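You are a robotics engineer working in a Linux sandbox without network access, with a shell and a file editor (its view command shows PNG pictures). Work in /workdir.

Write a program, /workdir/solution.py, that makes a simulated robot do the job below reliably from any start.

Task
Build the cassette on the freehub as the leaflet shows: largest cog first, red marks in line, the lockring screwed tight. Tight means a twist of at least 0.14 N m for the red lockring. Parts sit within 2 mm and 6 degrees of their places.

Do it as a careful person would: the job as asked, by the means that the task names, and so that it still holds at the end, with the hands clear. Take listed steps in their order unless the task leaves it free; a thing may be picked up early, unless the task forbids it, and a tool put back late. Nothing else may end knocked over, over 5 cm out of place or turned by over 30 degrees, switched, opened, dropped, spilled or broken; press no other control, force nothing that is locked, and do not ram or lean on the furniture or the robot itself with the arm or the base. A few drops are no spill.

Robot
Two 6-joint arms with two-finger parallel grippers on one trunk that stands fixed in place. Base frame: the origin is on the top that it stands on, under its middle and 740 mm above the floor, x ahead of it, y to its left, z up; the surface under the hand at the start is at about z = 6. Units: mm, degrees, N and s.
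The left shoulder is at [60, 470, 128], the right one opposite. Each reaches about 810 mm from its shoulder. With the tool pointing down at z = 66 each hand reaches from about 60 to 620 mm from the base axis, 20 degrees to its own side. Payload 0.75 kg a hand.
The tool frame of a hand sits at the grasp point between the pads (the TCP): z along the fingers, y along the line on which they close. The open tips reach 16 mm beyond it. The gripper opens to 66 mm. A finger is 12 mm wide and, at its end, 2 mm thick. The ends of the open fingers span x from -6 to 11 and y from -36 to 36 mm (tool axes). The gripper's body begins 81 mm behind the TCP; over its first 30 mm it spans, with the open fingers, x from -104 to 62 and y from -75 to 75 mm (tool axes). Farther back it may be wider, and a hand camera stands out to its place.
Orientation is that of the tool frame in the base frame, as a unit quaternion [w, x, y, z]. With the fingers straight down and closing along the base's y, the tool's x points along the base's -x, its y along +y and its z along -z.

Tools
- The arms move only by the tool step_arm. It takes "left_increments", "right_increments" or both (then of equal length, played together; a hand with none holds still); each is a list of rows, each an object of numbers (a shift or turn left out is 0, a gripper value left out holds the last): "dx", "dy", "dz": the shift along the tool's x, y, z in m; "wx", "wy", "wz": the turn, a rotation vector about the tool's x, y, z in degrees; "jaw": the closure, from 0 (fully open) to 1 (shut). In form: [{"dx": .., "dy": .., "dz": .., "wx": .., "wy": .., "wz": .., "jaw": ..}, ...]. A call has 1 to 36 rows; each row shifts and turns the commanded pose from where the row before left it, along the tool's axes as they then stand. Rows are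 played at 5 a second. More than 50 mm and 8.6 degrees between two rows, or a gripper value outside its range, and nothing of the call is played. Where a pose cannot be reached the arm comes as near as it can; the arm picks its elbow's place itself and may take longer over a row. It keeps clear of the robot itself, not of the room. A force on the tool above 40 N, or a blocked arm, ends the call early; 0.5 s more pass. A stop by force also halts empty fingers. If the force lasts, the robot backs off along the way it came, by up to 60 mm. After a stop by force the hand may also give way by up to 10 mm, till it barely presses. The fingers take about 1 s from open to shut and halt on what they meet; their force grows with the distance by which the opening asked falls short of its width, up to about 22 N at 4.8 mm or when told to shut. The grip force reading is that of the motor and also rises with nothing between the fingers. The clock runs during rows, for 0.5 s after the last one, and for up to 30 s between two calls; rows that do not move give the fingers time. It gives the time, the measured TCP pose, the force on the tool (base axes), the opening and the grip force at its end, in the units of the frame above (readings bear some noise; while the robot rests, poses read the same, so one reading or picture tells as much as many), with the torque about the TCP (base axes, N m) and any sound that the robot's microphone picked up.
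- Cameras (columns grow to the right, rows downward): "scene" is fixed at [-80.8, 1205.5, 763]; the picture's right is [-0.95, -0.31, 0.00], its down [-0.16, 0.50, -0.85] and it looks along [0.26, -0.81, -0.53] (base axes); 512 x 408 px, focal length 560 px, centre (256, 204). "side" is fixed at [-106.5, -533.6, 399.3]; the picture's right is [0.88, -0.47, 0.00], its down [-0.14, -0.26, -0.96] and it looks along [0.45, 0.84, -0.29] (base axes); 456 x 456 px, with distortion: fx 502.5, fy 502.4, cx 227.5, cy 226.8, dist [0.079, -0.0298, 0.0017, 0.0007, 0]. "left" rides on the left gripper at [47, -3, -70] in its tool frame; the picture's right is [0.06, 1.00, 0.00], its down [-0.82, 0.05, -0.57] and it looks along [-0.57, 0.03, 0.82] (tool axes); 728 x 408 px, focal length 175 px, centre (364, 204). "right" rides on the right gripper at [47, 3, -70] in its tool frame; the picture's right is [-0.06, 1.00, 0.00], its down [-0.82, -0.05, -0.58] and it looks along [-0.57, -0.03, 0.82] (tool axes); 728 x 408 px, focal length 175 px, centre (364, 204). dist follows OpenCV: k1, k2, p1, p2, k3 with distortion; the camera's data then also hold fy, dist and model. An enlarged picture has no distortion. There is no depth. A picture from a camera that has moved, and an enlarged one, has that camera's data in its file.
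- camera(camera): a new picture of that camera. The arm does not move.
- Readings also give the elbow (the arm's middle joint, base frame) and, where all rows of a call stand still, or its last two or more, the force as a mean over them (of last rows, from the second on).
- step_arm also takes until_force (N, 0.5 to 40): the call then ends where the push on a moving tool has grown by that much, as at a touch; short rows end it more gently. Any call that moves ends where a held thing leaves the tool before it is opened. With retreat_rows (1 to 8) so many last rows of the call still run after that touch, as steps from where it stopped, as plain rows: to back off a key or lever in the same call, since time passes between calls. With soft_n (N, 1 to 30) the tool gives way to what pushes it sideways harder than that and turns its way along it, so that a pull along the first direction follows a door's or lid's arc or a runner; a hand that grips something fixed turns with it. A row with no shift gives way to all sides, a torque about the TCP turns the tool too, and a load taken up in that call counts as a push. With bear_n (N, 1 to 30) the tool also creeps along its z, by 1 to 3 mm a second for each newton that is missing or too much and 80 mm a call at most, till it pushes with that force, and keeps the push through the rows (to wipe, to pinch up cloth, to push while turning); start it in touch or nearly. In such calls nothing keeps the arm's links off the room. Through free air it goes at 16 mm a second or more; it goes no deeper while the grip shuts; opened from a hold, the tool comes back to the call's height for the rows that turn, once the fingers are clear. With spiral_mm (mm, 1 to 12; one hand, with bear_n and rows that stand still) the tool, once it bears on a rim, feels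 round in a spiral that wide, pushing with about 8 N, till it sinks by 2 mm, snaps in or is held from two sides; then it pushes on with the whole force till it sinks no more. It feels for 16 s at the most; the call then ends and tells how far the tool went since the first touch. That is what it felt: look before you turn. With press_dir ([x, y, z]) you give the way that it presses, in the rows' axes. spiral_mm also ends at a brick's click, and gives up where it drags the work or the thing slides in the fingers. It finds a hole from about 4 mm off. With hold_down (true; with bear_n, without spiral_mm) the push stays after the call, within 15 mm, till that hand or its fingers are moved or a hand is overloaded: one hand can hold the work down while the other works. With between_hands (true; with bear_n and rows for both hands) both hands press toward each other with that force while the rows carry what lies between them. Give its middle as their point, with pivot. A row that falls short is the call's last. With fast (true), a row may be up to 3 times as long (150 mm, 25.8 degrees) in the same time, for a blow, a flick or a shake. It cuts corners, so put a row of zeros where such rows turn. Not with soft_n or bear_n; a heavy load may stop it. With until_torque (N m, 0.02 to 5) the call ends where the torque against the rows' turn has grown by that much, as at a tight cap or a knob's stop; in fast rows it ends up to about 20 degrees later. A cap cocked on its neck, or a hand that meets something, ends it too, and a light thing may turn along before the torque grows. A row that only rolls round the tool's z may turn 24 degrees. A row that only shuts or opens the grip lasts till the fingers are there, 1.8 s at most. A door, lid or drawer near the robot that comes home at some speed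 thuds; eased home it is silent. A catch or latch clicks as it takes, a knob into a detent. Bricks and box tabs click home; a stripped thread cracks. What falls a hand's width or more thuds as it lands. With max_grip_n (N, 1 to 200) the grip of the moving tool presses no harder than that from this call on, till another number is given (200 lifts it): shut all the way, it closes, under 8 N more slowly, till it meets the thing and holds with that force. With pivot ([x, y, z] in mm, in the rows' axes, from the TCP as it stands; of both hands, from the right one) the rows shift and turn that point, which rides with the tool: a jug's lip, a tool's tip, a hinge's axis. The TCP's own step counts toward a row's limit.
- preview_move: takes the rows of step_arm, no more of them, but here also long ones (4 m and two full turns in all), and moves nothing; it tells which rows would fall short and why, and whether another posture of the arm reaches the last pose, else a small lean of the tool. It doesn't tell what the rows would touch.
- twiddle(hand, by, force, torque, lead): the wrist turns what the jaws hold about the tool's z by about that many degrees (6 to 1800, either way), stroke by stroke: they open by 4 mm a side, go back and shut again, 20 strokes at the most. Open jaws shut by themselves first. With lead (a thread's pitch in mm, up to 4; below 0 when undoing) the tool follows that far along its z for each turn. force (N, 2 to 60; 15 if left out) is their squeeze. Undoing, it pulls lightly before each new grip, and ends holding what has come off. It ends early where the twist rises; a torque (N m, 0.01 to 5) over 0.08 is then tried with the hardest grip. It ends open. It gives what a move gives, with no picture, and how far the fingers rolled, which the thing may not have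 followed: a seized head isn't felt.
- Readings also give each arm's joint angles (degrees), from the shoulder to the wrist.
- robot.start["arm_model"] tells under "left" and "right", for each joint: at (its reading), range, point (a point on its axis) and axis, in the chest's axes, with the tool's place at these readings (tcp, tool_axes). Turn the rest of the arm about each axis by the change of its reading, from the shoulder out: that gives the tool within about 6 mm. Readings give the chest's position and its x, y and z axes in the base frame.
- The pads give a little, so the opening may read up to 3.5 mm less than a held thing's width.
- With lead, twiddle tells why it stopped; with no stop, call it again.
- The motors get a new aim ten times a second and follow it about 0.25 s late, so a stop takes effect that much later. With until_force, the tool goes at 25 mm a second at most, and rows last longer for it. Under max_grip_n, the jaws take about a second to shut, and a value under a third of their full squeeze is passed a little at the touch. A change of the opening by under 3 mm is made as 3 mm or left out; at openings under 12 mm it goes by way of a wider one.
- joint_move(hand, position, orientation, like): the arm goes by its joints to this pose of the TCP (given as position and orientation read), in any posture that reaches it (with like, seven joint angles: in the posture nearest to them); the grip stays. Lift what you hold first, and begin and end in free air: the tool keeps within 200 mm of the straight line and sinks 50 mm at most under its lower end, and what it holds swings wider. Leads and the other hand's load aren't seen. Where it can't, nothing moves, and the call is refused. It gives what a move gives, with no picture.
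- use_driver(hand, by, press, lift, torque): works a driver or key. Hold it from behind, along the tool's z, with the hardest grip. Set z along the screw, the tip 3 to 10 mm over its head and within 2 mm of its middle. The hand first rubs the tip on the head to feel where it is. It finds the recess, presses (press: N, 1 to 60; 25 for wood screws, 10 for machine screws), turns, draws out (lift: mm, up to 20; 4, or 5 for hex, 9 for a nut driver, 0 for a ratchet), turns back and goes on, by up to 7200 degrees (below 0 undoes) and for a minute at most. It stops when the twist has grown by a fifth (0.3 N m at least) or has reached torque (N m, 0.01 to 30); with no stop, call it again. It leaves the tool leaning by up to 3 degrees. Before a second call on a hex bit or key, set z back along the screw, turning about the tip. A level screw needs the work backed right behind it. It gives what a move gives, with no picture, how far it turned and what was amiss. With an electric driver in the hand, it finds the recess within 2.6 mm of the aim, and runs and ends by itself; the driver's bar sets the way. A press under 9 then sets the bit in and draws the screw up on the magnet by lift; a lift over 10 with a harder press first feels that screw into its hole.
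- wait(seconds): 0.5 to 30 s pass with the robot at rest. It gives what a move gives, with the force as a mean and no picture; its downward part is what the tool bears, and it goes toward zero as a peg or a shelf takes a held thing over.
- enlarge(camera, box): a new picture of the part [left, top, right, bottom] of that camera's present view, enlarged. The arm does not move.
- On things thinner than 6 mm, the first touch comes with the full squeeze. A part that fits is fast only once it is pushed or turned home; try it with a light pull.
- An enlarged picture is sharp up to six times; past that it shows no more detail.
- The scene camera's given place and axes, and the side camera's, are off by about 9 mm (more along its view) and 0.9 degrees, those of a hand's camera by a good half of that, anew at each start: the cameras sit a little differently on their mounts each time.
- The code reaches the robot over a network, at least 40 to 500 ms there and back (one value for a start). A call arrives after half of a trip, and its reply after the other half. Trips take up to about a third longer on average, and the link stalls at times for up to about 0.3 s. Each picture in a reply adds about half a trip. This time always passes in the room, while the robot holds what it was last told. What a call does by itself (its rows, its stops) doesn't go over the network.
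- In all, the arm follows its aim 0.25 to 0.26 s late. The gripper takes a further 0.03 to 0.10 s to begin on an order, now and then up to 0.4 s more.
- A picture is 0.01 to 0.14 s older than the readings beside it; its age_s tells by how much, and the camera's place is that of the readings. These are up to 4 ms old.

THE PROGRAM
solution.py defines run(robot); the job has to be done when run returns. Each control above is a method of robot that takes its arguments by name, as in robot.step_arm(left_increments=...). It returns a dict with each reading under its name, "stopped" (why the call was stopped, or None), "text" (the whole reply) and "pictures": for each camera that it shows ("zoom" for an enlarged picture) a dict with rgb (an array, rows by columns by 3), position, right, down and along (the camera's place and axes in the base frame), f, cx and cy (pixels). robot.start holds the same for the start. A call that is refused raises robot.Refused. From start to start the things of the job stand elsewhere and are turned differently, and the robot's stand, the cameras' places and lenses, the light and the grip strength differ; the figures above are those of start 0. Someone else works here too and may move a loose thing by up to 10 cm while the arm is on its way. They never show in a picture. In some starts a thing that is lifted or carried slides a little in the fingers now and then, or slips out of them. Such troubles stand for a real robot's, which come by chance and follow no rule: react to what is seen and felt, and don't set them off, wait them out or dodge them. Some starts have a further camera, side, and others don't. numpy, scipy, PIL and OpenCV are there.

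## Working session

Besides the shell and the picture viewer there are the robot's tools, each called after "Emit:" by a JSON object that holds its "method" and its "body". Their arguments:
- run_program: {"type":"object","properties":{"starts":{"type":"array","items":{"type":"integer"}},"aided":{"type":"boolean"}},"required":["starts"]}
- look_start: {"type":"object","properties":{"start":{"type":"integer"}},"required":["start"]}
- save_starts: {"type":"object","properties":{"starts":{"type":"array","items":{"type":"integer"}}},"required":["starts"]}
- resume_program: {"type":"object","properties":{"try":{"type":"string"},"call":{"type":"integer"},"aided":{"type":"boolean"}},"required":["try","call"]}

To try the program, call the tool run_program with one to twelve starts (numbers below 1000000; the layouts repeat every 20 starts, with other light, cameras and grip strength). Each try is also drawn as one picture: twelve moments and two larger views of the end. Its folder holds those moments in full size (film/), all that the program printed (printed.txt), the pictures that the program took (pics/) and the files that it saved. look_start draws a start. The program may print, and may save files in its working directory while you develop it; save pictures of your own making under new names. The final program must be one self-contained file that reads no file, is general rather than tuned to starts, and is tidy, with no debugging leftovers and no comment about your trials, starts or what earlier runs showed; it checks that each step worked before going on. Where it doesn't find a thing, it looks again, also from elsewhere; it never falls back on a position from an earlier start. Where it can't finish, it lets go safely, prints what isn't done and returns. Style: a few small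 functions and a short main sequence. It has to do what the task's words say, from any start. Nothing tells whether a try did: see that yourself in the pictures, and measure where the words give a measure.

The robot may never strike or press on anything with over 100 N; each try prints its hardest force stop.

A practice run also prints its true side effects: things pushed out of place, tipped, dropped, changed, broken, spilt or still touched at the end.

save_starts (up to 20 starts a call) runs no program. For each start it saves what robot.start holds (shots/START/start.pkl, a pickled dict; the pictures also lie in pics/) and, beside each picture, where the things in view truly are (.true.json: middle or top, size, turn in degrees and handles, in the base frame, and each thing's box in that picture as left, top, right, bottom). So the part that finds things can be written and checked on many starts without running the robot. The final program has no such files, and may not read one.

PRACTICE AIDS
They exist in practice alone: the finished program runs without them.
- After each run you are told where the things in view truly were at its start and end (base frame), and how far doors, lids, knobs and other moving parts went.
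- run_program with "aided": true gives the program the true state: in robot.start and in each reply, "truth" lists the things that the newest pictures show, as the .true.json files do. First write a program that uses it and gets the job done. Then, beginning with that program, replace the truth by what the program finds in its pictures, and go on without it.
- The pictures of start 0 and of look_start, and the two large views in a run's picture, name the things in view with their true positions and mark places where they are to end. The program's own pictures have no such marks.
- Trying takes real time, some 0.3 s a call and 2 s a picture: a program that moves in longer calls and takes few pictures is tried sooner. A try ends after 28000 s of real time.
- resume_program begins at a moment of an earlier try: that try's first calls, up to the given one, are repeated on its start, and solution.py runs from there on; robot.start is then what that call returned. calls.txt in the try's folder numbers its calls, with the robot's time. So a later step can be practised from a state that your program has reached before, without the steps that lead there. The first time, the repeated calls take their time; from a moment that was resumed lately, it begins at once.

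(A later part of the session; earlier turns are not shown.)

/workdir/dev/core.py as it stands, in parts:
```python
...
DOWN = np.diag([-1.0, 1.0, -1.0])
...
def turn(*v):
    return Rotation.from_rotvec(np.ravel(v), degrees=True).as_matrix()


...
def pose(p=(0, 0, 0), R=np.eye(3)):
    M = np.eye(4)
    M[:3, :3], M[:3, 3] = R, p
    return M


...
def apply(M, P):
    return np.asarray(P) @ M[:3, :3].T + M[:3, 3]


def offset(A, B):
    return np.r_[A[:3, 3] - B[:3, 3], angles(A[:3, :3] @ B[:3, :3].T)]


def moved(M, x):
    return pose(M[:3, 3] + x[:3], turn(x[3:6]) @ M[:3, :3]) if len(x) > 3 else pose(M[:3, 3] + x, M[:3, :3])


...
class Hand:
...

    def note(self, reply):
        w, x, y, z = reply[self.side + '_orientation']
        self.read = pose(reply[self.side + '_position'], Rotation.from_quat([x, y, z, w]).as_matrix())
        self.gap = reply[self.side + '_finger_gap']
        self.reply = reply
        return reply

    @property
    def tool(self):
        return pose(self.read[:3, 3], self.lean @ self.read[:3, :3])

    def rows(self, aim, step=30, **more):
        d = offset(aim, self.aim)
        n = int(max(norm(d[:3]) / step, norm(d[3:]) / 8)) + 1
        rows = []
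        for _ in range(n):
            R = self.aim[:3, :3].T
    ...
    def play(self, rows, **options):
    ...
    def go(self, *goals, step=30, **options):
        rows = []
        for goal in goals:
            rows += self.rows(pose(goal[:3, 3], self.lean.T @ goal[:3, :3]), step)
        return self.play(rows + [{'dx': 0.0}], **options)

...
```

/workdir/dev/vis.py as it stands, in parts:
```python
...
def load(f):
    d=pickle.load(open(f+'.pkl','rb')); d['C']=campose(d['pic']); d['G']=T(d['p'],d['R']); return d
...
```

View /workdir/view/a.png

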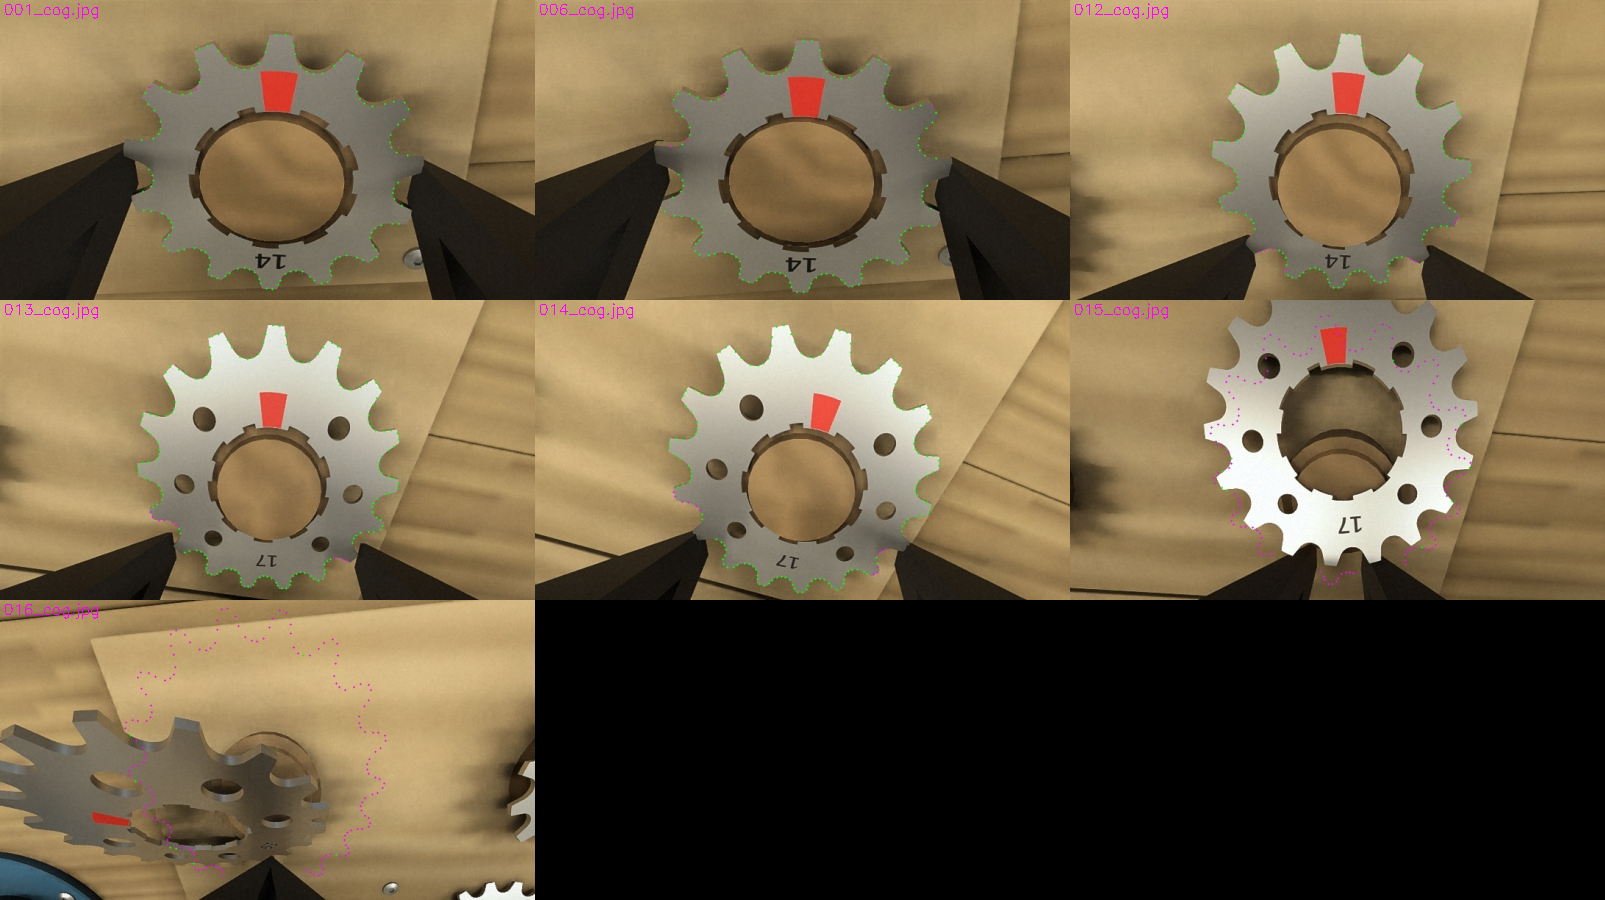

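```bash
cd /workdir && cat dev/e3.py; python - <<'E'
import pickle
s=pickle.load(open('shots/0/start.pkl','rb'))
print([k for k in s]); print(s['arm_model']['left']); print(s['pictures']['left'].keys(), s['pictures']['left']['position'], s['pictures']['left']['right'])
E
head -30 runs/007_start0/calls.txt
```

```text
def jac(model,q):
    M=np.eye(4); ax=[]
    for a0,a,pt,u in zip(model['at'],q,model['point'],model['axis']):
        u=np.array(u); pt=np.array(pt)
        if not u.any(): continue
        ax.append((M[:3,:3]@u,M[:3,:3]@pt+M[:3,3])); S=np.eye(4); S[:3,:3]=rv(u*(a-a0)); S[:3,3]=pt-S[:3,:3]@pt; M=M@S
    t=M[:3,:3]@model['tcp']+M[:3,3]
    return np.array([np.r_[np.radians(np.cross(u,t-p)),u] for u,p in ax]).T
def run(robot):
    L=Arm(robot,'left'); m=robot.start['arm_model']['left']
    def rep(tag):
        J=jac(m,L.q); e=np.r_[L.p-L.cp,tov(L.R@L.cR.T)]
        print(tag,'err',e,'dq',np.linalg.solve(J,e),'F',L.F,'t',L.r['time'])
    def dither(A,n,hold=1):
        J=jac(m,L.q); p,R=L.cp.copy(),L.cR.copy(); rows=[]
        for k in range(n+1):
            d=J@(np.array([1,1,-1,1,1,1.])*A*(1-k/n)*(-1)**k); rows+=L.rows(p+d[:3],rv(d[3:])@R,step=50)+[{'dx':0.}]*(hold-1)
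        L.play(rows)
    c=np.array([310,215,130.])
    for A,n,h in [(0,0,0),(1.,12,1),(2,16,1),(1.,12,2)]:
        for d in ([30,20,30],[-30,-20,-30],[20,-30,-30],[0,0,40]):
            L.go(c+d,DOWN); L.go(c,DOWN); 
            if A: dither(A,n,h)
            rep(f'A{A} n{n} h{h}')
    robot.wait(seconds=5); L.take(robot.wait(seconds=.5)); rep('wait')
['stopped', 'text', 'time', 'left_position', 'left_orientation', 'left_wrist_force', 'left_wrist_torque', 'left_finger_gap', 'left_finger_force', 'left_joint angles', 'left_elbow', 'right_position', 'right_orientation', 'right_wrist_force', 'right_wrist_torque', 'right_finger_gap', 'right_finger_force', 'right_joint angles', 'right_elbow', 'chest position', 'chest axes', 'pictures', 'arm_model']
{'at': [37.98, -3.48, 0.0, 91.58, 0.16, 92.74, 37.8], 'range': [[-175.0, 175.0], [-104.0, 70.0], [0.0, 0.0], [2.0, 178.0], [-175.0, 175.0], [-105.0, 126.0], [-175.0, 175.0]], 'point': [[60.0, 470.0, -48.0], [60.0, 470.0, 0.0], [60.0, 470.0, 0.0], [92.5, 444.6, 303.1], [250.1, 321.6, 309.7], [328.8, 260.1, 313.0], [327.4, 260.9, 208.3]], 'axis': [[0.0, 0.0, -1.0], [0.6154, 0.7882, 0.0], [0.0, 0.0, 0.0], [0.6154, 0.7882, 0.0], [-0.7878, 0.615, -0.0331], [0.6154, 0.7882, -0.0027], [0.0133, -0.007, 0.9999]], 'slides': [False, False, False, False, False, False, False], 'tcp': [326.3, 261.5, 113.3], 'tool_axes': [[-0.9999, 0.0023, 0.0125], [0.0024, 1.0, 0.0069], [-0.0125, 0.007, -0.9999]]}
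dict_keys(['position', 'right', 'down', 'along', 'f', 'cx', 'cy', 'age_s', 'rgb']) [280.7 258.5 311. ] [-0.0576  0.9983  0.0074]
1 0.1 s camera
2 0.6 s enlarge
3 3.9 s step_arm
4 4.0 s enlarge
5 5.2 s step_arm
6 6.2 s step_arm
7 7.3 s step_arm
8 8.3 s step_arm
9 9.4 s step_arm
10 10.6 s step_arm
11 11.7 s step_arm
12 12.7 s step_arm
13 13.8 s step_arm
14 14.8 s step_arm
15 14.9 s enlarge
16 16.9 s step_arm
17 18.5 s wait
18 18.6 s enlarge
19 20.1 s step_arm
20 21.2 s step_arm
21 22.2 s step_arm
22 23.3 s step_arm
23 24.3 s step_arm
24 25.4 s step_arm
25 26.4 s step_arm
26 27.6 s step_arm
27 28.6 s step_arm
28 29.7 s step_arm
29 29.9 s enlarge
30 31.8 s step_arm
```

```bash
cd /workdir && python - <<'E'
import re
s=open('dev/core.py').read()
s=s.replace("""    @property
    def tool(self):""","""    def jacobian(self):
        \"\"\"How the tool shifts and turns for one degree of each joint.\"\"\"
        model, M, axes = self.robot.start['arm_model'][self.side], np.eye(4), []
        for rest, now, point, axis in zip(model['at'], self.reply[self.side + '_joint angles'], model['point'], model['axis']):
            if any(axis):
                axes.append((M[:3, :3] @ axis, apply(M, point)))
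                M = M @ pose(point, turn(np.multiply(axis, now - rest))) @ inv(pose(point))
        return np.array([np.r_[np.radians(np.cross(u, apply(M, model['tcp']) - p)), u] for u, p in axes]).T

    @property
    def tool(self):""")
open('dev/core.py','w').write(s)
E
cat > dev/e6.py <<'E'
def run(robot):
    L=Hand(robot,'left')
    log=[]
    for P in ([310,215,100],[455,100,45],[245,400,45]):
        L.go(pose(P,DOWN)); A0=L.aim.copy(); J=L.jacobian(); c=np.zeros(6)
        sg=np.array([1,1,-1,1,1,1.])
        for d in [.15]*12+[-.15]*20+[.15]*16+[-1.2,0,-.3,0,1.5,0,.3,0]:
            c=c+d*sg
            L.play(L.rows(moved(A0,J@c))+[{'dx':0.}])
            q=np.linalg.solve(J,offset(L.read,A0))
            print(c[0].round(2),'q',q*sg,'lag',(c-q)*sg,'F',L.reply['left_wrist_force'], L.reply['left_joint angles'])
        print()
E
cat dev/core.py dev/dbg.py dev/e6.py > solution.py
```

```text
(no output)
```

Emit:
{"method": "run_program", "body": {"starts": [0]}}

```text
start 0: the program ran to its end; ended at 180 s after 171 calls; force stops 2, the hardest at 46 N; side effects: none; picture: runs/008_start0/film.png
truly, at the start (base frame, mm): gold base shim middle [295.0, 30.0, 21.0], turned -90.0 degrees; nineteen-tooth cog middle [245.0, 355.0, 21.0], turned -98.0 degrees; black cog spacer middle [225.0, 100.0, 21.0], turned -90.0 degrees; eighteen-tooth cog middle [455.0, 145.0, 21.0], turned -91.0 degrees; black cog spacer middle [225.0, 30.0, 21.0], turned -90.0 degrees; seventeen-tooth cog middle [350.0, 465.0, 21.0], turned -84.0 degrees; black cog spacer middle [225.0, -40.0, 21.0], turned -90.0 degrees; sixteen-tooth cog middle [455.0, 355.0, 21.0], turned -94.0 degrees; black cog spacer middle [295.0, 100.0, 21.0], turned -90.0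 degrees; fifteen-tooth cog middle [455.0, 45.0, 21.0], turned -87.0 degrees; black cog spacer middle [295.0, -40.0, 21.0], turned -90.0 degrees; fourteen-tooth cog middle [455.0, 465.0, 21.0], turned -97.0 degrees; black cog spacer middle [365.0, 100.0, 21.0], turned -90.0 degrees; thirteen-tooth cog middle [245.0, 465.0, 21.0], turned -90.0 degrees; black cog spacer middle [365.0, 30.0, 21.0], turned -90.0 degrees; twelve-tooth cog middle [350.0, 355.0, 21.0], turned -83.0 degrees
truly, at the end (base frame, mm): gold base shim middle [295.0, 30.0, 21.0], turned -90.0 degrees; nineteen-tooth cog middle [245.0, 355.0, 21.0], turned -98.0 degrees; black cog spacer middle [225.0, 100.0, 21.0], turned -90.0 degrees; eighteen-tooth cog middle [455.0, 145.0, 21.0], turned -91.0 degrees; black cog spacer middle [225.0, 30.0, 21.0], turned -90.0 degrees; seventeen-tooth cog middle [350.0, 465.0, 21.0], turned -84.0 degrees; black cog spacer middle [225.0, -40.0, 21.0], turned -90.0 degrees; sixteen-tooth cog middle [455.0, 355.0, 21.0], turned -94.0 degrees; black cog spacer middle [295.0, 100.0, 21.0], turned -90.0 degrees; fifteen-tooth cog middle [455.0, 45.0, 21.0], turned -87.0 degrees; black cog spacer middle [295.0, -40.0, 21.0], turned -90.0 degrees; fourteen-tooth cog middle [455.0, 465.0, 21.0], turned -97.0 degrees; black cog spacer middle [365.0, 100.0, 21.0], turned -90.0 degrees; thirteen-tooth cog middle [245.0, 465.0, 21.0], turned -90.0 degrees; black cog spacer middle [365.0, 30.0, 21.0], turned -90.0 degrees; twelve-tooth cog middle [350.0, 355.0, 21.0], turned -83.0 degrees
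7.2, -0.7] [46.2, 6.1, 0.0, 110.5, 2.7, 61.2, 42.6]
0.0 q [-0.43  0.13 -0.01 -0.38  0.33  0.78] lag [ 0.43 -0.13  0.01  0.38 -0.33 -0.78] F [-5.4, 5.3, -1.6] [46.3, 6.1, 0.0, 110.5, 2.8, 61.3, 42.8]
0.15 q [-0.33  0.18  0.16 -0.4   0.62  0.9 ] lag [ 0.48 -0.03 -0.01  0.55 -0.47 -0.75] F [-4.6, 6.5, 0.7] [46.3, 6.1, 0.0, 110.3, 2.8, 61.5, 42.9]
0.3 q [-0.31  0.28  0.29 -0.4   0.8   0.93] lag [ 0.61  0.02  0.01  0.7  -0.5  -0.63] F [-3.9, 6.7, 0.0] [46.3, 6.2, 0.0, 110.2, 2.8, 61.6, 42.9]
0.45 q [-0.07  0.45  0.37 -0.32  0.78  1.24] lag [ 0.52 -0.    0.08  0.77 -0.33 -0.79] F [-6.3, 7.9, -0.4] [46.6, 6.4, 0.0, 110.1, 2.8, 61.7, 43.2]
0.6 q [ 0.    0.81  0.84 -0.06  1.29  1.21] lag [ 0.6  -0.21 -0.24  0.66 -0.69 -0.61] F [-6.7, 6.7, -0.4] [46.6, 6.8, 0.0, 109.6, 3.2, 62.1, 43.2]
0.75 q [0.01 0.82 0.86 0.12 1.31 1.14] lag [ 0.74 -0.07 -0.11  0.63 -0.56 -0.39] F [-3.3, 6.1, 0.7] [46.7, 6.8, 0.0, 109.6, 3.3, 62.2, 43.2]
0.9 q [0.06 0.85 0.83 0.12 1.25 1.18] lag [ 0.84  0.05  0.07  0.78 -0.35 -0.28] F [-3.7, 7.9, -0.3] [46.7, 6.8, 0.0, 109.6, 3.3, 62.2, 43.2]
1.05 q [0.16 1.08 1.14 0.37 1.56 1.52] lag [ 0.89 -0.03 -0.09  0.68 -0.51 -0.47] F [-4.0, 7.6, -0.7] [46.8, 7.0, 0.0, 109.4, 3.5, 62.4, 43.6]
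1.2 q [0.23 1.1  1.18 0.37 1.57 1.71] lag [ 0.97  0.1   0.02  0.83 -0.37 -0.51] F [-3.7, 7.6, -0.5] [46.8, 7.1, 0.0, 109.2, 3.6, 62.5, 43.7]
0.0 q [ 0.47  1.17  1.11 -0.29  1.34  2.02] lag [-0.47 -1.17 -1.11  0.29 -1.34 -2.02] F [7.3, -8.4, 2.3] [47.1, 7.1, 0.0, 109.4, 3.0, 62.2, 43.9]
0.0 q [ 0.43  1.12  1.04 -0.19  1.24  1.92] lag [-0.43 -1.12 -1.04  0.19 -1.24 -1.92] F [6.4, -9.2, 1.2] [47.1, 7.1, 0.0, 109.4, 3.0, 62.1, 43.9]
-0.3 q [ 0.34  0.79  0.58 -0.14  0.65  0.99] lag [-0.64 -1.09 -0.88 -0.16 -0.95 -1.29] F [5.6, -8.3, 1.1] [47.0, 6.7, 0.0, 109.9, 3.0, 61.6, 43.1]
-0.3 q [ 0.06  0.8   0.56 -0.41  0.71  0.95] lag [-0.36 -1.1  -0.86  0.11 -1.01 -1.25] F [4.1, -7.8, 1.7] [46.8, 6.7, 0.0, 109.9, 2.7, 61.6, 43.0]
1.2 q [0.33 1.17 1.27 0.46 1.67 1.54] lag [ 0.87  0.03 -0.07  0.74 -0.47 -0.34] F [-4.4, 9.3, 0.2] [47.0, 7.1, 0.0, 109.2, 3.6, 62.6, 43.6]
1.2 q [0.34 1.23 1.35 0.55 1.78 1.51] lag [ 0.86 -0.03 -0.15  0.65 -0.58 -0.31] F [-3.8, 8.1, -0.1] [47.0, 7.1, 0.0, 109.2, 3.7, 62.6, 43.6]
1.5 q [0.42 1.53 1.64 0.62 2.01 1.79] lag [ 1.08 -0.03 -0.14  0.88 -0.51 -0.29] F [-3.8, 8.6, 0.7] [47.0, 7.5, 0.0, 108.8, 3.8, 62.9, 43.8]
1.5 q [0.43 1.55 1.64 0.62 1.99 1.8 ] lag [ 1.07 -0.05 -0.14  0.88 -0.49 -0.3 ] F [-3.5, 8.6, 1.2] [47.0, 7.5, 0.0, 108.8, 3.9, 62.9, 43.8]
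```

```bash
cd /workdir && cut -c1-130 runs/008_start0/printed.txt | head -120
```

```text
0.15 q [ 0.07 -0.21  0.18 -0.09  0.15  0.33] lag [ 0.08  0.36 -0.03  0.24 -0.   -0.18] F [-1.2, 2.5, 2.6] [45.6, 4.4, 0.0, 109.3, 
0.3 q [ 0.03 -0.15  0.19  0.17  0.19  0.19] lag [0.27 0.45 0.11 0.13 0.11 0.11] F [-3.9, 3.9, 1.3] [45.6, 4.4, 0.0, 109.3, 0.1, 66
0.45 q [ 0.4  -0.06  0.19  0.08  0.17  0.59] lag [ 0.05  0.51  0.26  0.37  0.28 -0.14] F [-3.4, 4.5, 0.9] [46.0, 4.6, 0.0, 109.3, 
0.6 q [0.52 0.18 0.28 0.26 0.5  0.65] lag [ 0.08  0.42  0.32  0.34  0.1  -0.05] F [-5.7, 8.7, -1.3] [46.0, 4.7, 0.0, 109.3, 0.3, 6
0.75 q [0.68 0.48 0.59 0.35 0.91 0.77] lag [ 0.07  0.27  0.16  0.4  -0.16 -0.02] F [-7.1, 6.9, -3.4] [46.2, 5.0, 0.0, 109.0, 0.4, 
0.9 q [0.88 0.51 0.56 0.35 0.86 0.97] lag [ 0.02  0.39  0.34  0.55  0.04 -0.07] F [-4.7, 4.7, 0.3] [46.4, 5.1, 0.0, 109.0, 0.4, 66
1.05 q [1.1  0.53 0.56 0.62 0.92 1.2 ] lag [-0.05  0.52  0.49  0.43  0.13 -0.15] F [-5.1, 3.8, 1.9] [46.6, 5.1, 0.0, 109.0, 0.7, 6
1.2 q [1.13 0.86 0.93 0.8  1.28 1.27] lag [ 0.07  0.34  0.27  0.4  -0.08 -0.07] F [-6.7, 8.1, -2.6] [46.6, 5.5, 0.0, 108.5, 0.9, 6
1.35 q [1.2  1.02 1.16 0.8  1.35 1.23] lag [ 0.15  0.33  0.19  0.55 -0.    0.12] F [-7.2, 7.3, -2.2] [46.7, 5.7, 0.0, 108.3, 0.9, 
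1.5 q [1.48 1.11 1.28 1.06 1.46 1.4 ] lag [0.02 0.39 0.22 0.44 0.04 0.1 ] F [-6.9, 6.6, -1.1] [47.0, 5.7, 0.0, 108.3, 1.2, 67.3, 4
1.65 q [1.52 1.48 1.51 1.15 1.73 1.52] lag [ 0.13  0.17  0.14  0.5  -0.08  0.13] F [-7.7, 8.4, -1.7] [47.0, 6.1, 0.0, 108.0, 1.3, 
1.8 q [1.78 1.48 1.55 1.15 1.77 1.66] lag [0.02 0.32 0.25 0.65 0.03 0.14] F [-6.6, 8.5, -2.1] [47.2, 6.1, 0.0, 108.0, 1.4, 67.6, 4
1.65 q [1.7  1.46 1.61 1.33 1.85 1.51] lag [-0.05  0.19  0.04  0.32 -0.2   0.14] F [-6.3, 7.6, -1.7] [47.2, 6.1, 0.0, 107.8, 1.4, 
1.5 q [1.66 1.44 1.61 1.24 1.78 1.51] lag [-0.16  0.06 -0.11  0.26 -0.28 -0.01] F [-3.5, 4.0, -0.7] [47.2, 6.1, 0.0, 107.8, 1.4, 6
1.35 q [1.47 1.5  1.68 1.15 1.88 1.36] lag [-0.12 -0.15 -0.33  0.2  -0.53 -0.01] F [-1.8, 1.6, -0.8] [46.9, 6.1, 0.0, 107.8, 1.4, 
1.2 q [1.37 1.51 1.7  0.97 1.72 1.21] lag [-0.17 -0.31 -0.5   0.23 -0.52 -0.01] F [1.2, -2.1, 0.7] [46.9, 6.1, 0.0, 107.8, 1.0, 67
1.05 q [1.16 1.51 1.7  0.97 1.72 1.12] lag [-0.11 -0.46 -0.65  0.08 -0.67 -0.07] F [4.6, -4.3, 1.3] [46.7, 6.1, 0.0, 107.8, 1.0, 6
0.9 q [0.98 1.52 1.61 0.98 1.62 0.94] lag [-0.08 -0.62 -0.71 -0.08 -0.72 -0.04] F [5.2, -7.0, 1.0] [46.6, 6.1, 0.0, 107.9, 1.0, 67
0.75 q [0.97 1.47 1.11 0.71 0.93 1.03] lag [-0.22 -0.72 -0.36  0.04 -0.18 -0.28] F [7.9, -9.1, -0.5] [46.4, 6.1, 0.0, 108.4, 0.8, 
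0.6 q [0.69 1.42 0.94 0.8  0.89 0.71] lag [-0.09 -0.82 -0.34 -0.2  -0.29 -0.11] F [8.5, -10.7, -0.9] [46.3, 6.1, 0.0, 108.5, 0.8, 
0.45 q [0.57 1.47 0.94 0.53 0.76 0.59] lag [-0.12 -1.02 -0.49 -0.08 -0.31 -0.14] F [7.5, -8.6, -2.9] [46.1, 6.1, 0.0, 108.6, 0.7, 
0.3 q [0.36 1.18 0.72 0.44 0.59 0.53] lag [-0.06 -0.88 -0.42 -0.14 -0.29 -0.23] F [8.2, -9.6, -0.7] [45.9, 5.8, 0.0, 108.8, 0.4, 6
0.15 q [0.21 1.18 0.68 0.36 0.47 0.41] lag [-0.06 -1.03 -0.53 -0.21 -0.32 -0.26] F [7.9, -8.7, -0.4] [45.8, 5.8, 0.0, 108.8, 0.4, 
-0.0 q [ 0.14  0.88  0.44  0.09  0.29 -0.12] lag [-0.14 -0.88 -0.44 -0.09 -0.29  0.12] F [9.6, -9.3, 0.1] [45.7, 5.5, 0.0, 109.0, 
-0.15 q [-0.    0.79  0.33  0.01  0.18 -0.23] lag [-0.15 -0.94 -0.48 -0.16 -0.33  0.08] F [8.9, -9.8, -1.2] [45.5, 5.4, 0.0, 109.2
-0.3 q [-0.17  0.63  0.12  0.01 -0.03 -0.4 ] lag [-0.13 -0.93 -0.42 -0.31 -0.27  0.1 ] F [8.8, -10.2, -1.2] [45.5, 5.2, 0.0, 109.4
-0.45 q [-0.34  0.48 -0.04 -0.17 -0.2  -0.5 ] lag [-0.11 -0.93 -0.41 -0.28 -0.25  0.05] F [10.4, -10.8, -1.4] [45.2, 5.1, 0.0, 109
-0.6 q [-0.67  0.35 -0.08 -0.17 -0.27 -0.83] lag [ 0.07 -0.95 -0.52 -0.43 -0.33  0.23] F [8.6, -9.2, -1.4] [44.9, 4.9, 0.0, 109.6,
-0.75 q [-0.66  0.03 -0.53 -0.79 -0.79 -0.69] lag [-0.09 -0.78 -0.22  0.04  0.04 -0.06] F [8.0, -9.2, -0.8] [44.9, 4.6, 0.0, 110.1
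-0.9 q [-0.75  0.   -0.56 -0.79 -0.8  -0.66] lag [-0.15 -0.9  -0.34 -0.11 -0.1  -0.24] F [6.1, -7.0, -2.5] [44.8, 4.6, 0.0, 110.1,
-1.05 q [-1.1  -0.02 -0.49 -0.79 -0.71 -1.02] lag [ 0.05 -1.03 -0.56 -0.26 -0.34 -0.03] F [6.9, -9.1, -2.1] [44.5, 4.5, 0.0, 110.1
-1.2 q [-1.18 -0.35 -0.73 -0.88 -0.86 -1.4 ] lag [-0.02 -0.85 -0.47 -0.32 -0.34  0.2 ] F [8.5, -10.2, -0.9] [44.3, 4.3, 0.0, 110.3
-1.05 q [-1.19 -0.36 -0.74 -0.88 -0.86 -1.41] lag [ 0.14 -0.69 -0.31 -0.17 -0.19  0.36] F [7.9, -7.8, -1.2] [44.3, 4.2, 0.0, 110.3
-0.9 q [-1.1  -0.39 -0.76 -0.88 -0.85 -1.32] lag [ 0.2  -0.51 -0.14 -0.02 -0.05  0.42] F [7.2, -5.8, -1.0] [44.4, 4.2, 0.0, 110.3,
-0.75 q [-1.1  -0.42 -0.79 -0.79 -0.62 -1.24] lag [ 0.35 -0.33  0.04  0.04 -0.13  0.49] F [0.8, -0.2, -1.7] [44.5, 4.2, 0.0, 110.3
-0.6 q [-0.79 -0.43 -0.74 -0.79 -0.56 -0.94] lag [ 0.19 -0.17  0.14  0.19 -0.04  0.34] F [-0.9, 2.3, -2.0] [44.8, 4.2, 0.0, 110.3,
-0.45 q [-0.41 -0.33 -0.6  -0.88 -0.42 -0.05] lag [-0.04 -0.12  0.15  0.43 -0.03 -0.4 ] F [-3.4, 3.3, -2.4] [45.1, 4.2, 0.0, 110.3
-0.3 q [-0.39 -0.48 -0.69 -0.53 -0.37  0.05] lag [ 0.09  0.18  0.39  0.23  0.07 -0.35] F [-5.3, 6.2, -3.3] [45.1, 4.2, 0.0, 110.1,
-0.15 q [-0.22 -0.43 -0.52 -0.53 -0.25  0.1 ] lag [ 0.07  0.28  0.37  0.38  0.1  -0.25] F [-5.2, 4.9, -2.5] [45.3, 4.2, 0.0, 110.1
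0.0 q [-0.03 -0.37 -0.3  -0.44 -0.17  0.26] lag [ 0.03  0.37  0.3   0.44  0.17 -0.26] F [-7.5, 8.2, -1.6] [45.5, 4.2, 0.0, 109.8, 
0.15 q [ 0.12 -0.12  0.01 -0.35  0.29  0.27] lag [ 0.03  0.27  0.14  0.5  -0.14 -0.12] F [-6.6, 6.7, -1.1] [45.6, 4.5, 0.0, 109.5,
0.3 q [ 0.21 -0.04  0.12  0.09  0.4   0.4 ] lag [ 0.09  0.34  0.18  0.21 -0.1  -0.1 ] F [-4.5, 4.8, -1.8] [45.7, 4.5, 0.0, 109.5, 
0.45 q [0.34 0.29 0.33 0.09 0.61 0.53] lag [ 0.11  0.16  0.12  0.36 -0.16 -0.08] F [-7.2, 7.6, -2.1] [45.8, 4.8, 0.0, 109.2, 0.2, 
0.6 q [0.45 0.31 0.43 0.09 0.68 0.65] lag [ 0.15  0.29  0.17  0.51 -0.08 -0.05] F [-6.9, 8.1, -2.6] [46.0, 4.9, 0.0, 109.2, 0.2, 6
0.75 q [0.67 0.28 0.38 0.17 0.59 0.83] lag [ 0.08  0.47  0.37  0.58  0.16 -0.08] F [-5.8, 7.2, -2.0] [46.2, 4.9, 0.0, 109.1, 0.2, 
0.9 q [0.67 0.61 0.84 0.53 1.2  0.8 ] lag [ 0.23  0.29  0.06  0.37 -0.3   0.1 ] F [-5.1, 5.2, -1.0] [46.2, 5.1, 0.0, 108.8, 0.6, 6
1.05 q [0.97 0.63 0.78 0.53 1.12 0.99] lag [ 0.08  0.42  0.27  0.52 -0.07  0.06] F [-4.7, 6.0, -0.1] [46.5, 5.2, 0.0, 108.8, 0.6, 
1.2 q [1.02 1.02 1.03 0.97 1.23 1.44] lag [ 0.18  0.18  0.17  0.23 -0.03 -0.24] F [-4.4, 5.4, -0.2] [46.6, 5.7, 0.0, 108.3, 1.0, 6
0.0 q [ 0.21  0.77  0.46 -0.09  0.42  0.48] lag [-0.21 -0.77 -0.46  0.09 -0.42 -0.48] F [8.6, -9.4, 0.6] [45.8, 5.4, 0.0, 109.1, -
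0.0 q [ 0.2   0.74  0.4  -0.09  0.39  0.47] lag [-0.2  -0.74 -0.4   0.09 -0.39 -0.47] F [8.4, -9.7, -0.8] [45.8, 5.3, 0.0, 109.1, 
-0.3 q [-0.2   0.59  0.32 -0.26  0.14 -0.44] lag [-0.1  -0.89 -0.62 -0.04 -0.44  0.14] F [8.2, -8.9, -1.4] [45.4, 5.2, 0.0, 109.2,
-0.3 q [-0.2   0.56  0.29 -0.26  0.14 -0.44] lag [-0.1  -0.86 -0.59 -0.04 -0.44  0.14] F [8.5, -8.8, -0.2] [45.4, 5.2, 0.0, 109.2,
1.2 q [1.05 0.95 1.03 0.71 1.37 1.  ] lag [ 0.15  0.25  0.17  0.49 -0.17  0.2 ] F [-5.5, 7.8, -2.5] [46.5, 5.5, 0.0, 108.5, 0.9, 6
1.2 q [1.05 0.96 1.08 0.71 1.42 1.  ] lag [ 0.15  0.24  0.12  0.49 -0.22  0.2 ] F [-6.5, 6.8, -1.5] [46.5, 5.6, 0.0, 108.4, 0.9, 6
1.5 q [1.29 1.04 1.13 1.15 1.46 1.64] lag [ 0.21  0.46  0.37  0.35  0.04 -0.14] F [-5.6, 5.3, 0.8] [46.8, 5.6, 0.0, 108.4, 1.3, 67
1.5 q [1.29 1.06 1.17 1.15 1.49 1.52] lag [ 0.21  0.44  0.33  0.35  0.01 -0.02] F [-4.2, 6.2, 0.2] [46.8, 5.6, 0.0, 108.4, 1.3, 67

STOP stopped in row 4 (left hand): the force on the tool passed its limit at 40 N (the readings are from after the stop); the comm
0.15 q [-0.03 -0.06 -0.09  0.08 -0.11 -0.06] lag [0.18 0.21 0.24 0.07 0.26 0.21] F [10.9, -10.1, 3.0] [46.3, 12.4, 0.0, 100.8, 1.2
0.3 q [-0.02 -0.08 -0.1   0.08 -0.1  -0.05] lag [0.32 0.38 0.4  0.22 0.4  0.35] F [9.1, -8.2, 1.8] [46.3, 12.4, 0.0, 100.8, 1.2, 6
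0.45 q [ 0.06 -0.06 -0.05  0.1   0.08  0.48] lag [ 0.39  0.51  0.5   0.35  0.37 -0.03] F [3.1, -0.5, 2.1] [46.4, 12.4, 0.0, 100.9,
0.6 q [ 0.11 -0.07 -0.08  0.64  0.37  0.55] lag [ 0.49  0.67  0.68 -0.04  0.23  0.05] F [-0.3, 2.2, -0.2] [46.5, 12.4, 0.0, 100.9,
0.75 q [ 0.49 -0.13 -0.12  0.65  0.38  0.82] lag [ 0.26  0.88  0.87  0.1   0.37 -0.07] F [-1.7, 2.9, -0.5] [46.8, 12.4, 0.0, 100.9
0.9 q [ 0.71 -0.15 -0.11  0.74  0.49  1.  ] lag [ 0.19  1.05  1.01  0.16  0.41 -0.1 ] F [-2.7, 4.2, -0.6] [47.1, 12.4, 0.0, 100.9,
1.05 q [ 0.97 -0.05 -0.1   0.94  0.71  1.19] lag [ 0.08  1.1   1.15  0.11  0.34 -0.14] F [-4.4, 4.6, 1.0] [47.3, 12.4, 0.0, 100.8,
1.2 q [ 1.04  0.06 -0.14  1.13  0.89  1.19] lag [0.16 1.14 1.34 0.07 0.31 0.01] F [-6.7, 7.8, -0.9] [47.4, 12.6, 0.0, 100.8, 2.2, 
1.35 q [ 1.32  0.31 -0.05  1.32  0.87  1.51] lag [ 0.03  1.04  1.4   0.03  0.48 -0.16] F [-5.7, 7.3, 0.4] [47.6, 12.8, 0.0, 100.7,
1.5 q [1.48 0.35 0.05 1.41 1.01 1.52] lag [ 0.02  1.15  1.45  0.09  0.49 -0.02] F [-5.1, 5.1, -0.6] [47.8, 12.9, 0.0, 100.7, 2.6, 
1.65 q [1.64 0.37 0.09 1.68 1.1  1.7 ] lag [ 0.01  1.28  1.56 -0.03  0.55 -0.05] F [-6.3, 7.5, -2.0] [47.9, 12.9, 0.0, 100.7, 2.9,
1.8 q [1.69 0.74 0.55 1.69 1.68 1.64] lag [0.11 1.06 1.25 0.11 0.12 0.16] F [-7.4, 8.9, -1.9] [47.9, 13.2, 0.0, 100.3, 3.0, 70.1, 
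1.65 q [1.66 0.72 0.54 1.78 1.61 1.69] lag [-0.01  0.93  1.11 -0.13  0.04 -0.04] F [-6.6, 8.0, -1.0] [47.9, 13.2, 0.0, 100.2, 3.0,
1.5 q [1.62 0.69 0.5  1.86 1.52 1.5 ] lag [-0.12  0.81  1.   -0.36 -0.02 -0.  ] F [-2.8, 4.0, -0.7] [47.9, 13.2, 0.0, 100.2, 3.0, 
1.35 q [1.6  0.7  0.57 1.42 1.5  1.65] lag [-0.25  0.65  0.78 -0.07 -0.15 -0.3 ] F [-1.9, 0.8, 0.7] [47.9, 13.2, 0.0, 100.2, 2.6, 
1.2 q [1.5  0.73 0.59 1.33 1.42 1.58] lag [-0.3   0.47  0.61 -0.13 -0.22 -0.38] F [-0.1, -0.3, 0.7] [47.8, 13.3, 0.0, 100.2, 2.5, 
1.05 q [1.36 0.73 0.31 1.14 0.82 1.39] lag [-0.31  0.32  0.74 -0.09  0.23 -0.34] F [4.3, -5.5, -0.4] [47.6, 13.3, 0.0, 100.4, 2.3,
0.9 q [1.27 0.72 0.29 1.14 0.82 1.3 ] lag [-0.37  0.18  0.61 -0.24  0.08 -0.4 ] F [1.3, -2.2, -2.4] [47.6, 13.2, 0.0, 100.4, 2.3, 
0.75 q [1.24 0.71 0.19 1.14 0.73 1.27] lag [-0.49  0.04  0.56 -0.39  0.02 -0.52] F [5.3, -8.1, 1.3] [47.5, 13.2, 0.0, 100.5, 2.3, 
0.6 q [1.13 0.68 0.07 1.04 0.56 1.08] lag [-0.53 -0.08  0.53 -0.44  0.04 -0.48] F [8.2, -10.6, -0.2] [47.4, 13.2, 0.0, 100.7, 2.2,
0.45 q [1.08 0.72 0.11 0.96 0.64 1.06] lag [-0.63 -0.27  0.34 -0.51 -0.19 -0.61] F [7.8, -11.0, -0.5] [47.4, 13.2, 0.0, 100.7, 2.1
0.3 q [0.99 0.72 0.07 0.95 0.6  0.97] lag [-0.69 -0.42  0.23 -0.65 -0.3  -0.67] F [6.4, -7.8, -2.2] [47.3, 13.2, 0.0, 100.7, 2.1, 
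0.15 q [ 0.97  0.55 -0.21  0.42  0.34  0.92] lag [-0.82 -0.4   0.36 -0.27 -0.19 -0.77] F [7.1, -9.8, -0.9] [47.2, 13.1, 0.0, 100.9
-0.0 q [ 0.89  0.43 -0.39  0.41  0.13  0.84] lag [-0.89 -0.43  0.39 -0.41 -0.13 -0.84] F [6.5, -11.1, -1.3] [47.2, 13.0, 0.0, 101.
-0.15 q [ 0.76  0.25 -0.6   0.41  0.1   0.49] lag [-0.91 -0.4   0.45 -0.56 -0.25 -0.64] F [7.0, -12.5, -0.6] [47.1, 12.8, 0.0, 101
-0.3 q [ 0.73 -0.24 -1.23  0.39 -0.69  0.34] lag [-1.03 -0.06  0.93 -0.69  0.39 -0.64] F [5.7, -10.4, -2.6] [47.1, 12.3, 0.0, 101.
-0.45 q [ 0.71 -0.27 -1.25  0.38 -0.68  0.21] lag [-1.16 -0.18  0.8  -0.83  0.23 -0.66] F [3.0, -10.0, -4.3] [47.0, 12.3, 0.0, 101
-0.6 q [ 0.66 -0.25 -1.18  0.29 -0.54  0.08] lag [-1.26 -0.35  0.58 -0.89 -0.06 -0.68] F [6.8, -12.3, -3.5] [47.0, 12.2, 0.0, 102.
-0.75 q [ 0.66 -0.33 -1.28  0.21 -0.63  0.11] lag [-1.41 -0.42  0.53 -0.96 -0.12 -0.86] F [2.6, -9.3, -4.7] [47.0, 12.2, 0.0, 102.
-0.9 q [ 0.65 -0.35 -1.28  0.21 -0.62  0.22] lag [-1.55 -0.55  0.38 -1.11 -0.28 -1.12] F [3.4, -11.8, -3.8] [46.9, 12.1, 0.0, 102.
-1.05 q [ 0.59 -0.51 -1.51  0.12 -0.77  0.29] lag [-1.64 -0.54  0.46 -1.17 -0.28 -1.34] F [6.0, -14.1, -1.9] [46.9, 12.0, 0.0, 102
-1.2 q [ 0.58 -0.62 -1.67  0.11 -0.98  0.29] lag [-1.78 -0.58  0.47 -1.31 -0.22 -1.49] F [4.1, -13.9, -2.0] [46.9, 11.9, 0.0, 102.
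-1.05 q [ 0.57 -0.64 -1.68  0.11 -0.97  0.28] lag [-1.62 -0.41  0.63 -1.16 -0.08 -1.33] F [2.6, -10.9, -3.6] [46.9, 11.9, 0.0, 102
-0.9 q [ 0.57 -0.66 -1.71  0.11 -0.98  0.05] lag [-1.47 -0.24  0.81 -1.01  0.08 -0.95] F [2.1, -11.0, -3.2] [46.9, 11.9, 0.0, 102.
-0.75 q [ 0.57 -0.7  -1.73  0.11 -0.95  0.05] lag [-1.32 -0.05  0.98 -0.86  0.2  -0.8 ] F [3.1, -8.5, -2.2] [46.9, 11.8, 0.0, 102.
-0.6 q [ 0.51 -0.76 -1.79  0.19 -1.04  0.07] lag [-1.11  0.16  1.19 -0.79  0.44 -0.67] F [-4.0, -2.9, -4.6] [46.8, 11.8, 0.0, 102.
-0.45 q [ 0.5  -0.72 -1.68  0.28 -0.88  0.03] lag [-0.95  0.27  1.23 -0.73  0.43 -0.48] F [1.0, -6.4, -3.4] [46.8, 11.8, 0.0, 102.
-0.3 q [ 0.4  -0.75 -1.68  0.03 -0.61  0.26] lag [-0.7   0.45  1.38 -0.33  0.31 -0.56] F [-5.4, 2.4, -4.8] [46.7, 11.8, 0.0, 102.4
-0.15 q [ 0.36 -0.77 -1.66  0.03 -0.57  0.34] lag [-0.51  0.62  1.51 -0.18  0.42 -0.49] F [-4.9, 2.5, -4.7] [46.7, 11.8, 0.0, 102.
0.0 q [ 0.24 -0.72 -1.54  0.29 -0.42  0.23] lag [-0.24  0.72  1.54 -0.29  0.42 -0.23] F [-5.1, 3.8, -2.1] [46.5, 11.8, 0.0, 102.3,
0.15 q [ 0.28 -0.68 -1.21  0.29  0.02  0.4 ] lag [-0.13  0.83  1.36 -0.14  0.13 -0.25] F [-9.2, 8.9, -2.6] [46.5, 11.8, 0.0, 102.0
0.3 q [ 0.25 -0.61 -1.09  0.39  0.15  0.67] lag [ 0.05  0.91  1.39 -0.09  0.15 -0.37] F [-10.0, 11.0, -1.7] [46.5, 11.8, 0.0, 101.
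0.45 q [ 0.42 -0.61 -0.96  0.39  0.11  0.73] lag [ 0.03  1.06  1.41  0.06  0.34 -0.28] F [-7.5, 7.3, -0.5] [46.8, 11.8, 0.0, 101.7
0.6 q [ 0.48 -0.6  -0.91  0.65  0.07  0.81] lag [ 0.12  1.2   1.51 -0.05  0.53 -0.21] F [-7.7, 8.0, -1.0] [46.8, 11.9, 0.0, 101.6,
0.75 q [ 0.63 -0.55 -0.8   0.74  0.21  0.92] lag [ 0.12  1.3   1.55  0.01  0.54 -0.17] F [-5.3, 6.9, -0.1] [46.9, 11.9, 0.0, 101.6
0.9 q [ 0.88 -0.22 -0.37  0.76  0.62  1.17] lag [ 0.02  1.12  1.27  0.14  0.28 -0.27] F [-8.1, 8.8, -1.5] [47.1, 12.3, 0.0, 101.1,
1.05 q [ 1.12 -0.18 -0.37  0.77  0.58  1.29] lag [-0.07  1.23  1.42  0.28  0.47 -0.24] F [-6.0, 7.3, -0.7] [47.4, 12.3, 0.0, 101.1
1.2 q [1.33 0.22 0.12 1.05 1.07 1.51] lag [-0.13  0.98  1.08  0.15  0.13 -0.31] F [-6.7, 8.2, -0.7] [47.6, 12.8, 0.0, 100.6, 2.2, 
0.0 q [ 0.73  0.05 -0.64  0.49 -0.15  0.88] lag [-0.73 -0.05  0.64 -0.49  0.15 -0.88] F [7.8, -10.0, 0.2] [47.0, 12.6, 0.0, 101.3,
0.0 q [ 0.73  0.05 -0.64  0.49 -0.15  0.88] lag [-0.73 -0.05  0.64 -0.49  0.15 -0.88] F [5.5, -9.6, -1.3] [47.0, 12.6, 0.0, 101.4,
-0.3 q [ 0.69  0.07 -0.61  0.57 -0.06  0.69] lag [-0.99 -0.37  0.31 -0.87 -0.24 -0.99] F [6.4, -11.5, -1.7] [47.0, 12.5, 0.0, 101.
-0.3 q [ 0.68  0.06 -0.62  0.57 -0.06  0.57] lag [-0.98 -0.36  0.32 -0.87 -0.24 -0.87] F [5.6, -11.5, -2.2] [47.0, 12.5, 0.0, 101.
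1.2 q [1.25 0.28 0.03 1.14 0.99 1.4 ] lag [-0.05  0.92  1.17  0.06  0.21 -0.2 ] F [-6.2, 9.0, -2.6] [47.6, 12.7, 0.0, 100.8, 2.3, 
1.2 q [1.29 0.25 0.01 1.05 0.92 1.47] lag [-0.09  0.95  1.19  0.15  0.28 -0.27] F [-7.0, 8.3, -0.6] [47.6, 12.7, 0.0, 100.7, 2.3, 
1.5 q [1.53 0.46 0.21 1.32 0.98 1.61] lag [-0.03  1.04  1.29  0.18  0.52 -0.11] F [-7.3, 6.7, -1.2] [47.8, 12.9, 0.0, 100.6, 2.6, 
1.5 q [1.49 0.43 0.18 1.41 0.9  1.53] lag [ 0.01  1.07  1.32  0.09  0.6  -0.03] F [-7.2, 7.2, -1.3] [47.8, 12.9, 0.0, 100.5, 2.6, 

STOP stopped in row 4 (left hand): the force on the tool passed its limit at 46 N (the readings are from after the stop); the comm
0.15 q [ 0.03  0.12  0.1  -0.22  0.44  0.94] lag [ 0.12  0.03  0.05  0.37 -0.29 -0.79] F [-5.0, 6.1, 0.2] [46.7, 6.1, 0.0, 110.3, 
0.3 q [ 0.04  0.25  0.26 -0.23  0.63  1.08] lag [ 0.26  0.05  0.04  0.53 -0.33 -0.78] F [-6.0, 7.3, -1.1] [46.7, 6.2, 0.0, 110.2, 
0.45 q [ 0.02  0.56  0.5  -0.15  0.8   1.37] lag [ 0.43 -0.11 -0.05  0.6  -0.35 -0.92] F [-5.9, 7.7, -0.7] [46.7, 6.5, 0.0, 110.0,
0.6 q [ 0.07  0.81  0.77 -0.16  1.14  1.44] lag [ 0.53 -0.21 -0.17  0.76 -0.54 -0.84] F [-5.9, 8.8, 0.6] [46.7, 6.7, 0.0, 109.7, 3
```

```bash
cd /workdir && cat > dev/e7.py <<'E'
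def run(robot):
    L=Hand(robot,'left')
    rng=np.random.default_rng(0)
    for P in ([310,215,100],[455,100,60],[245,400,60]):
        L.go(pose([*L.read[:2,3],130],DOWN),pose([*P[:2],130],DOWN),pose(P,DOWN)); J=L.jacobian()
        print(P); print(J[:3])
        for name,back,n in (('big',[0.9,-2.2,1.6,1.4,1.4,1.0],3),('small',[0.6,-1.8,1.3,1.1,1.1,.8],2),('slow',[0.9,-2.2,1.6,1.4,1.4,1.0],8)):
            B=J@np.array(back); print(name,B)
            for rep in range(2):
                goal=pose(P+rng.uniform(-3,3,3),DOWN); out=[]
                for k in range(5):
                    miss=offset(goal,L.tool); aim=moved(L.aim,miss*(1 if k<3 else .7))
                    rows=L.rows(moved(aim,B))+[{'dx':0.}]
                    for i in range(n): rows+=L.rows(moved(aim,B*(n-1-i)/n))
                    L.play(rows+[{'dx':0.}]); out.append(offset(goal,L.tool)[:3])
                print(*out)
E
cat dev/core.py dev/dbg.py dev/e7.py > solution.py
```

```text
(no output)
```

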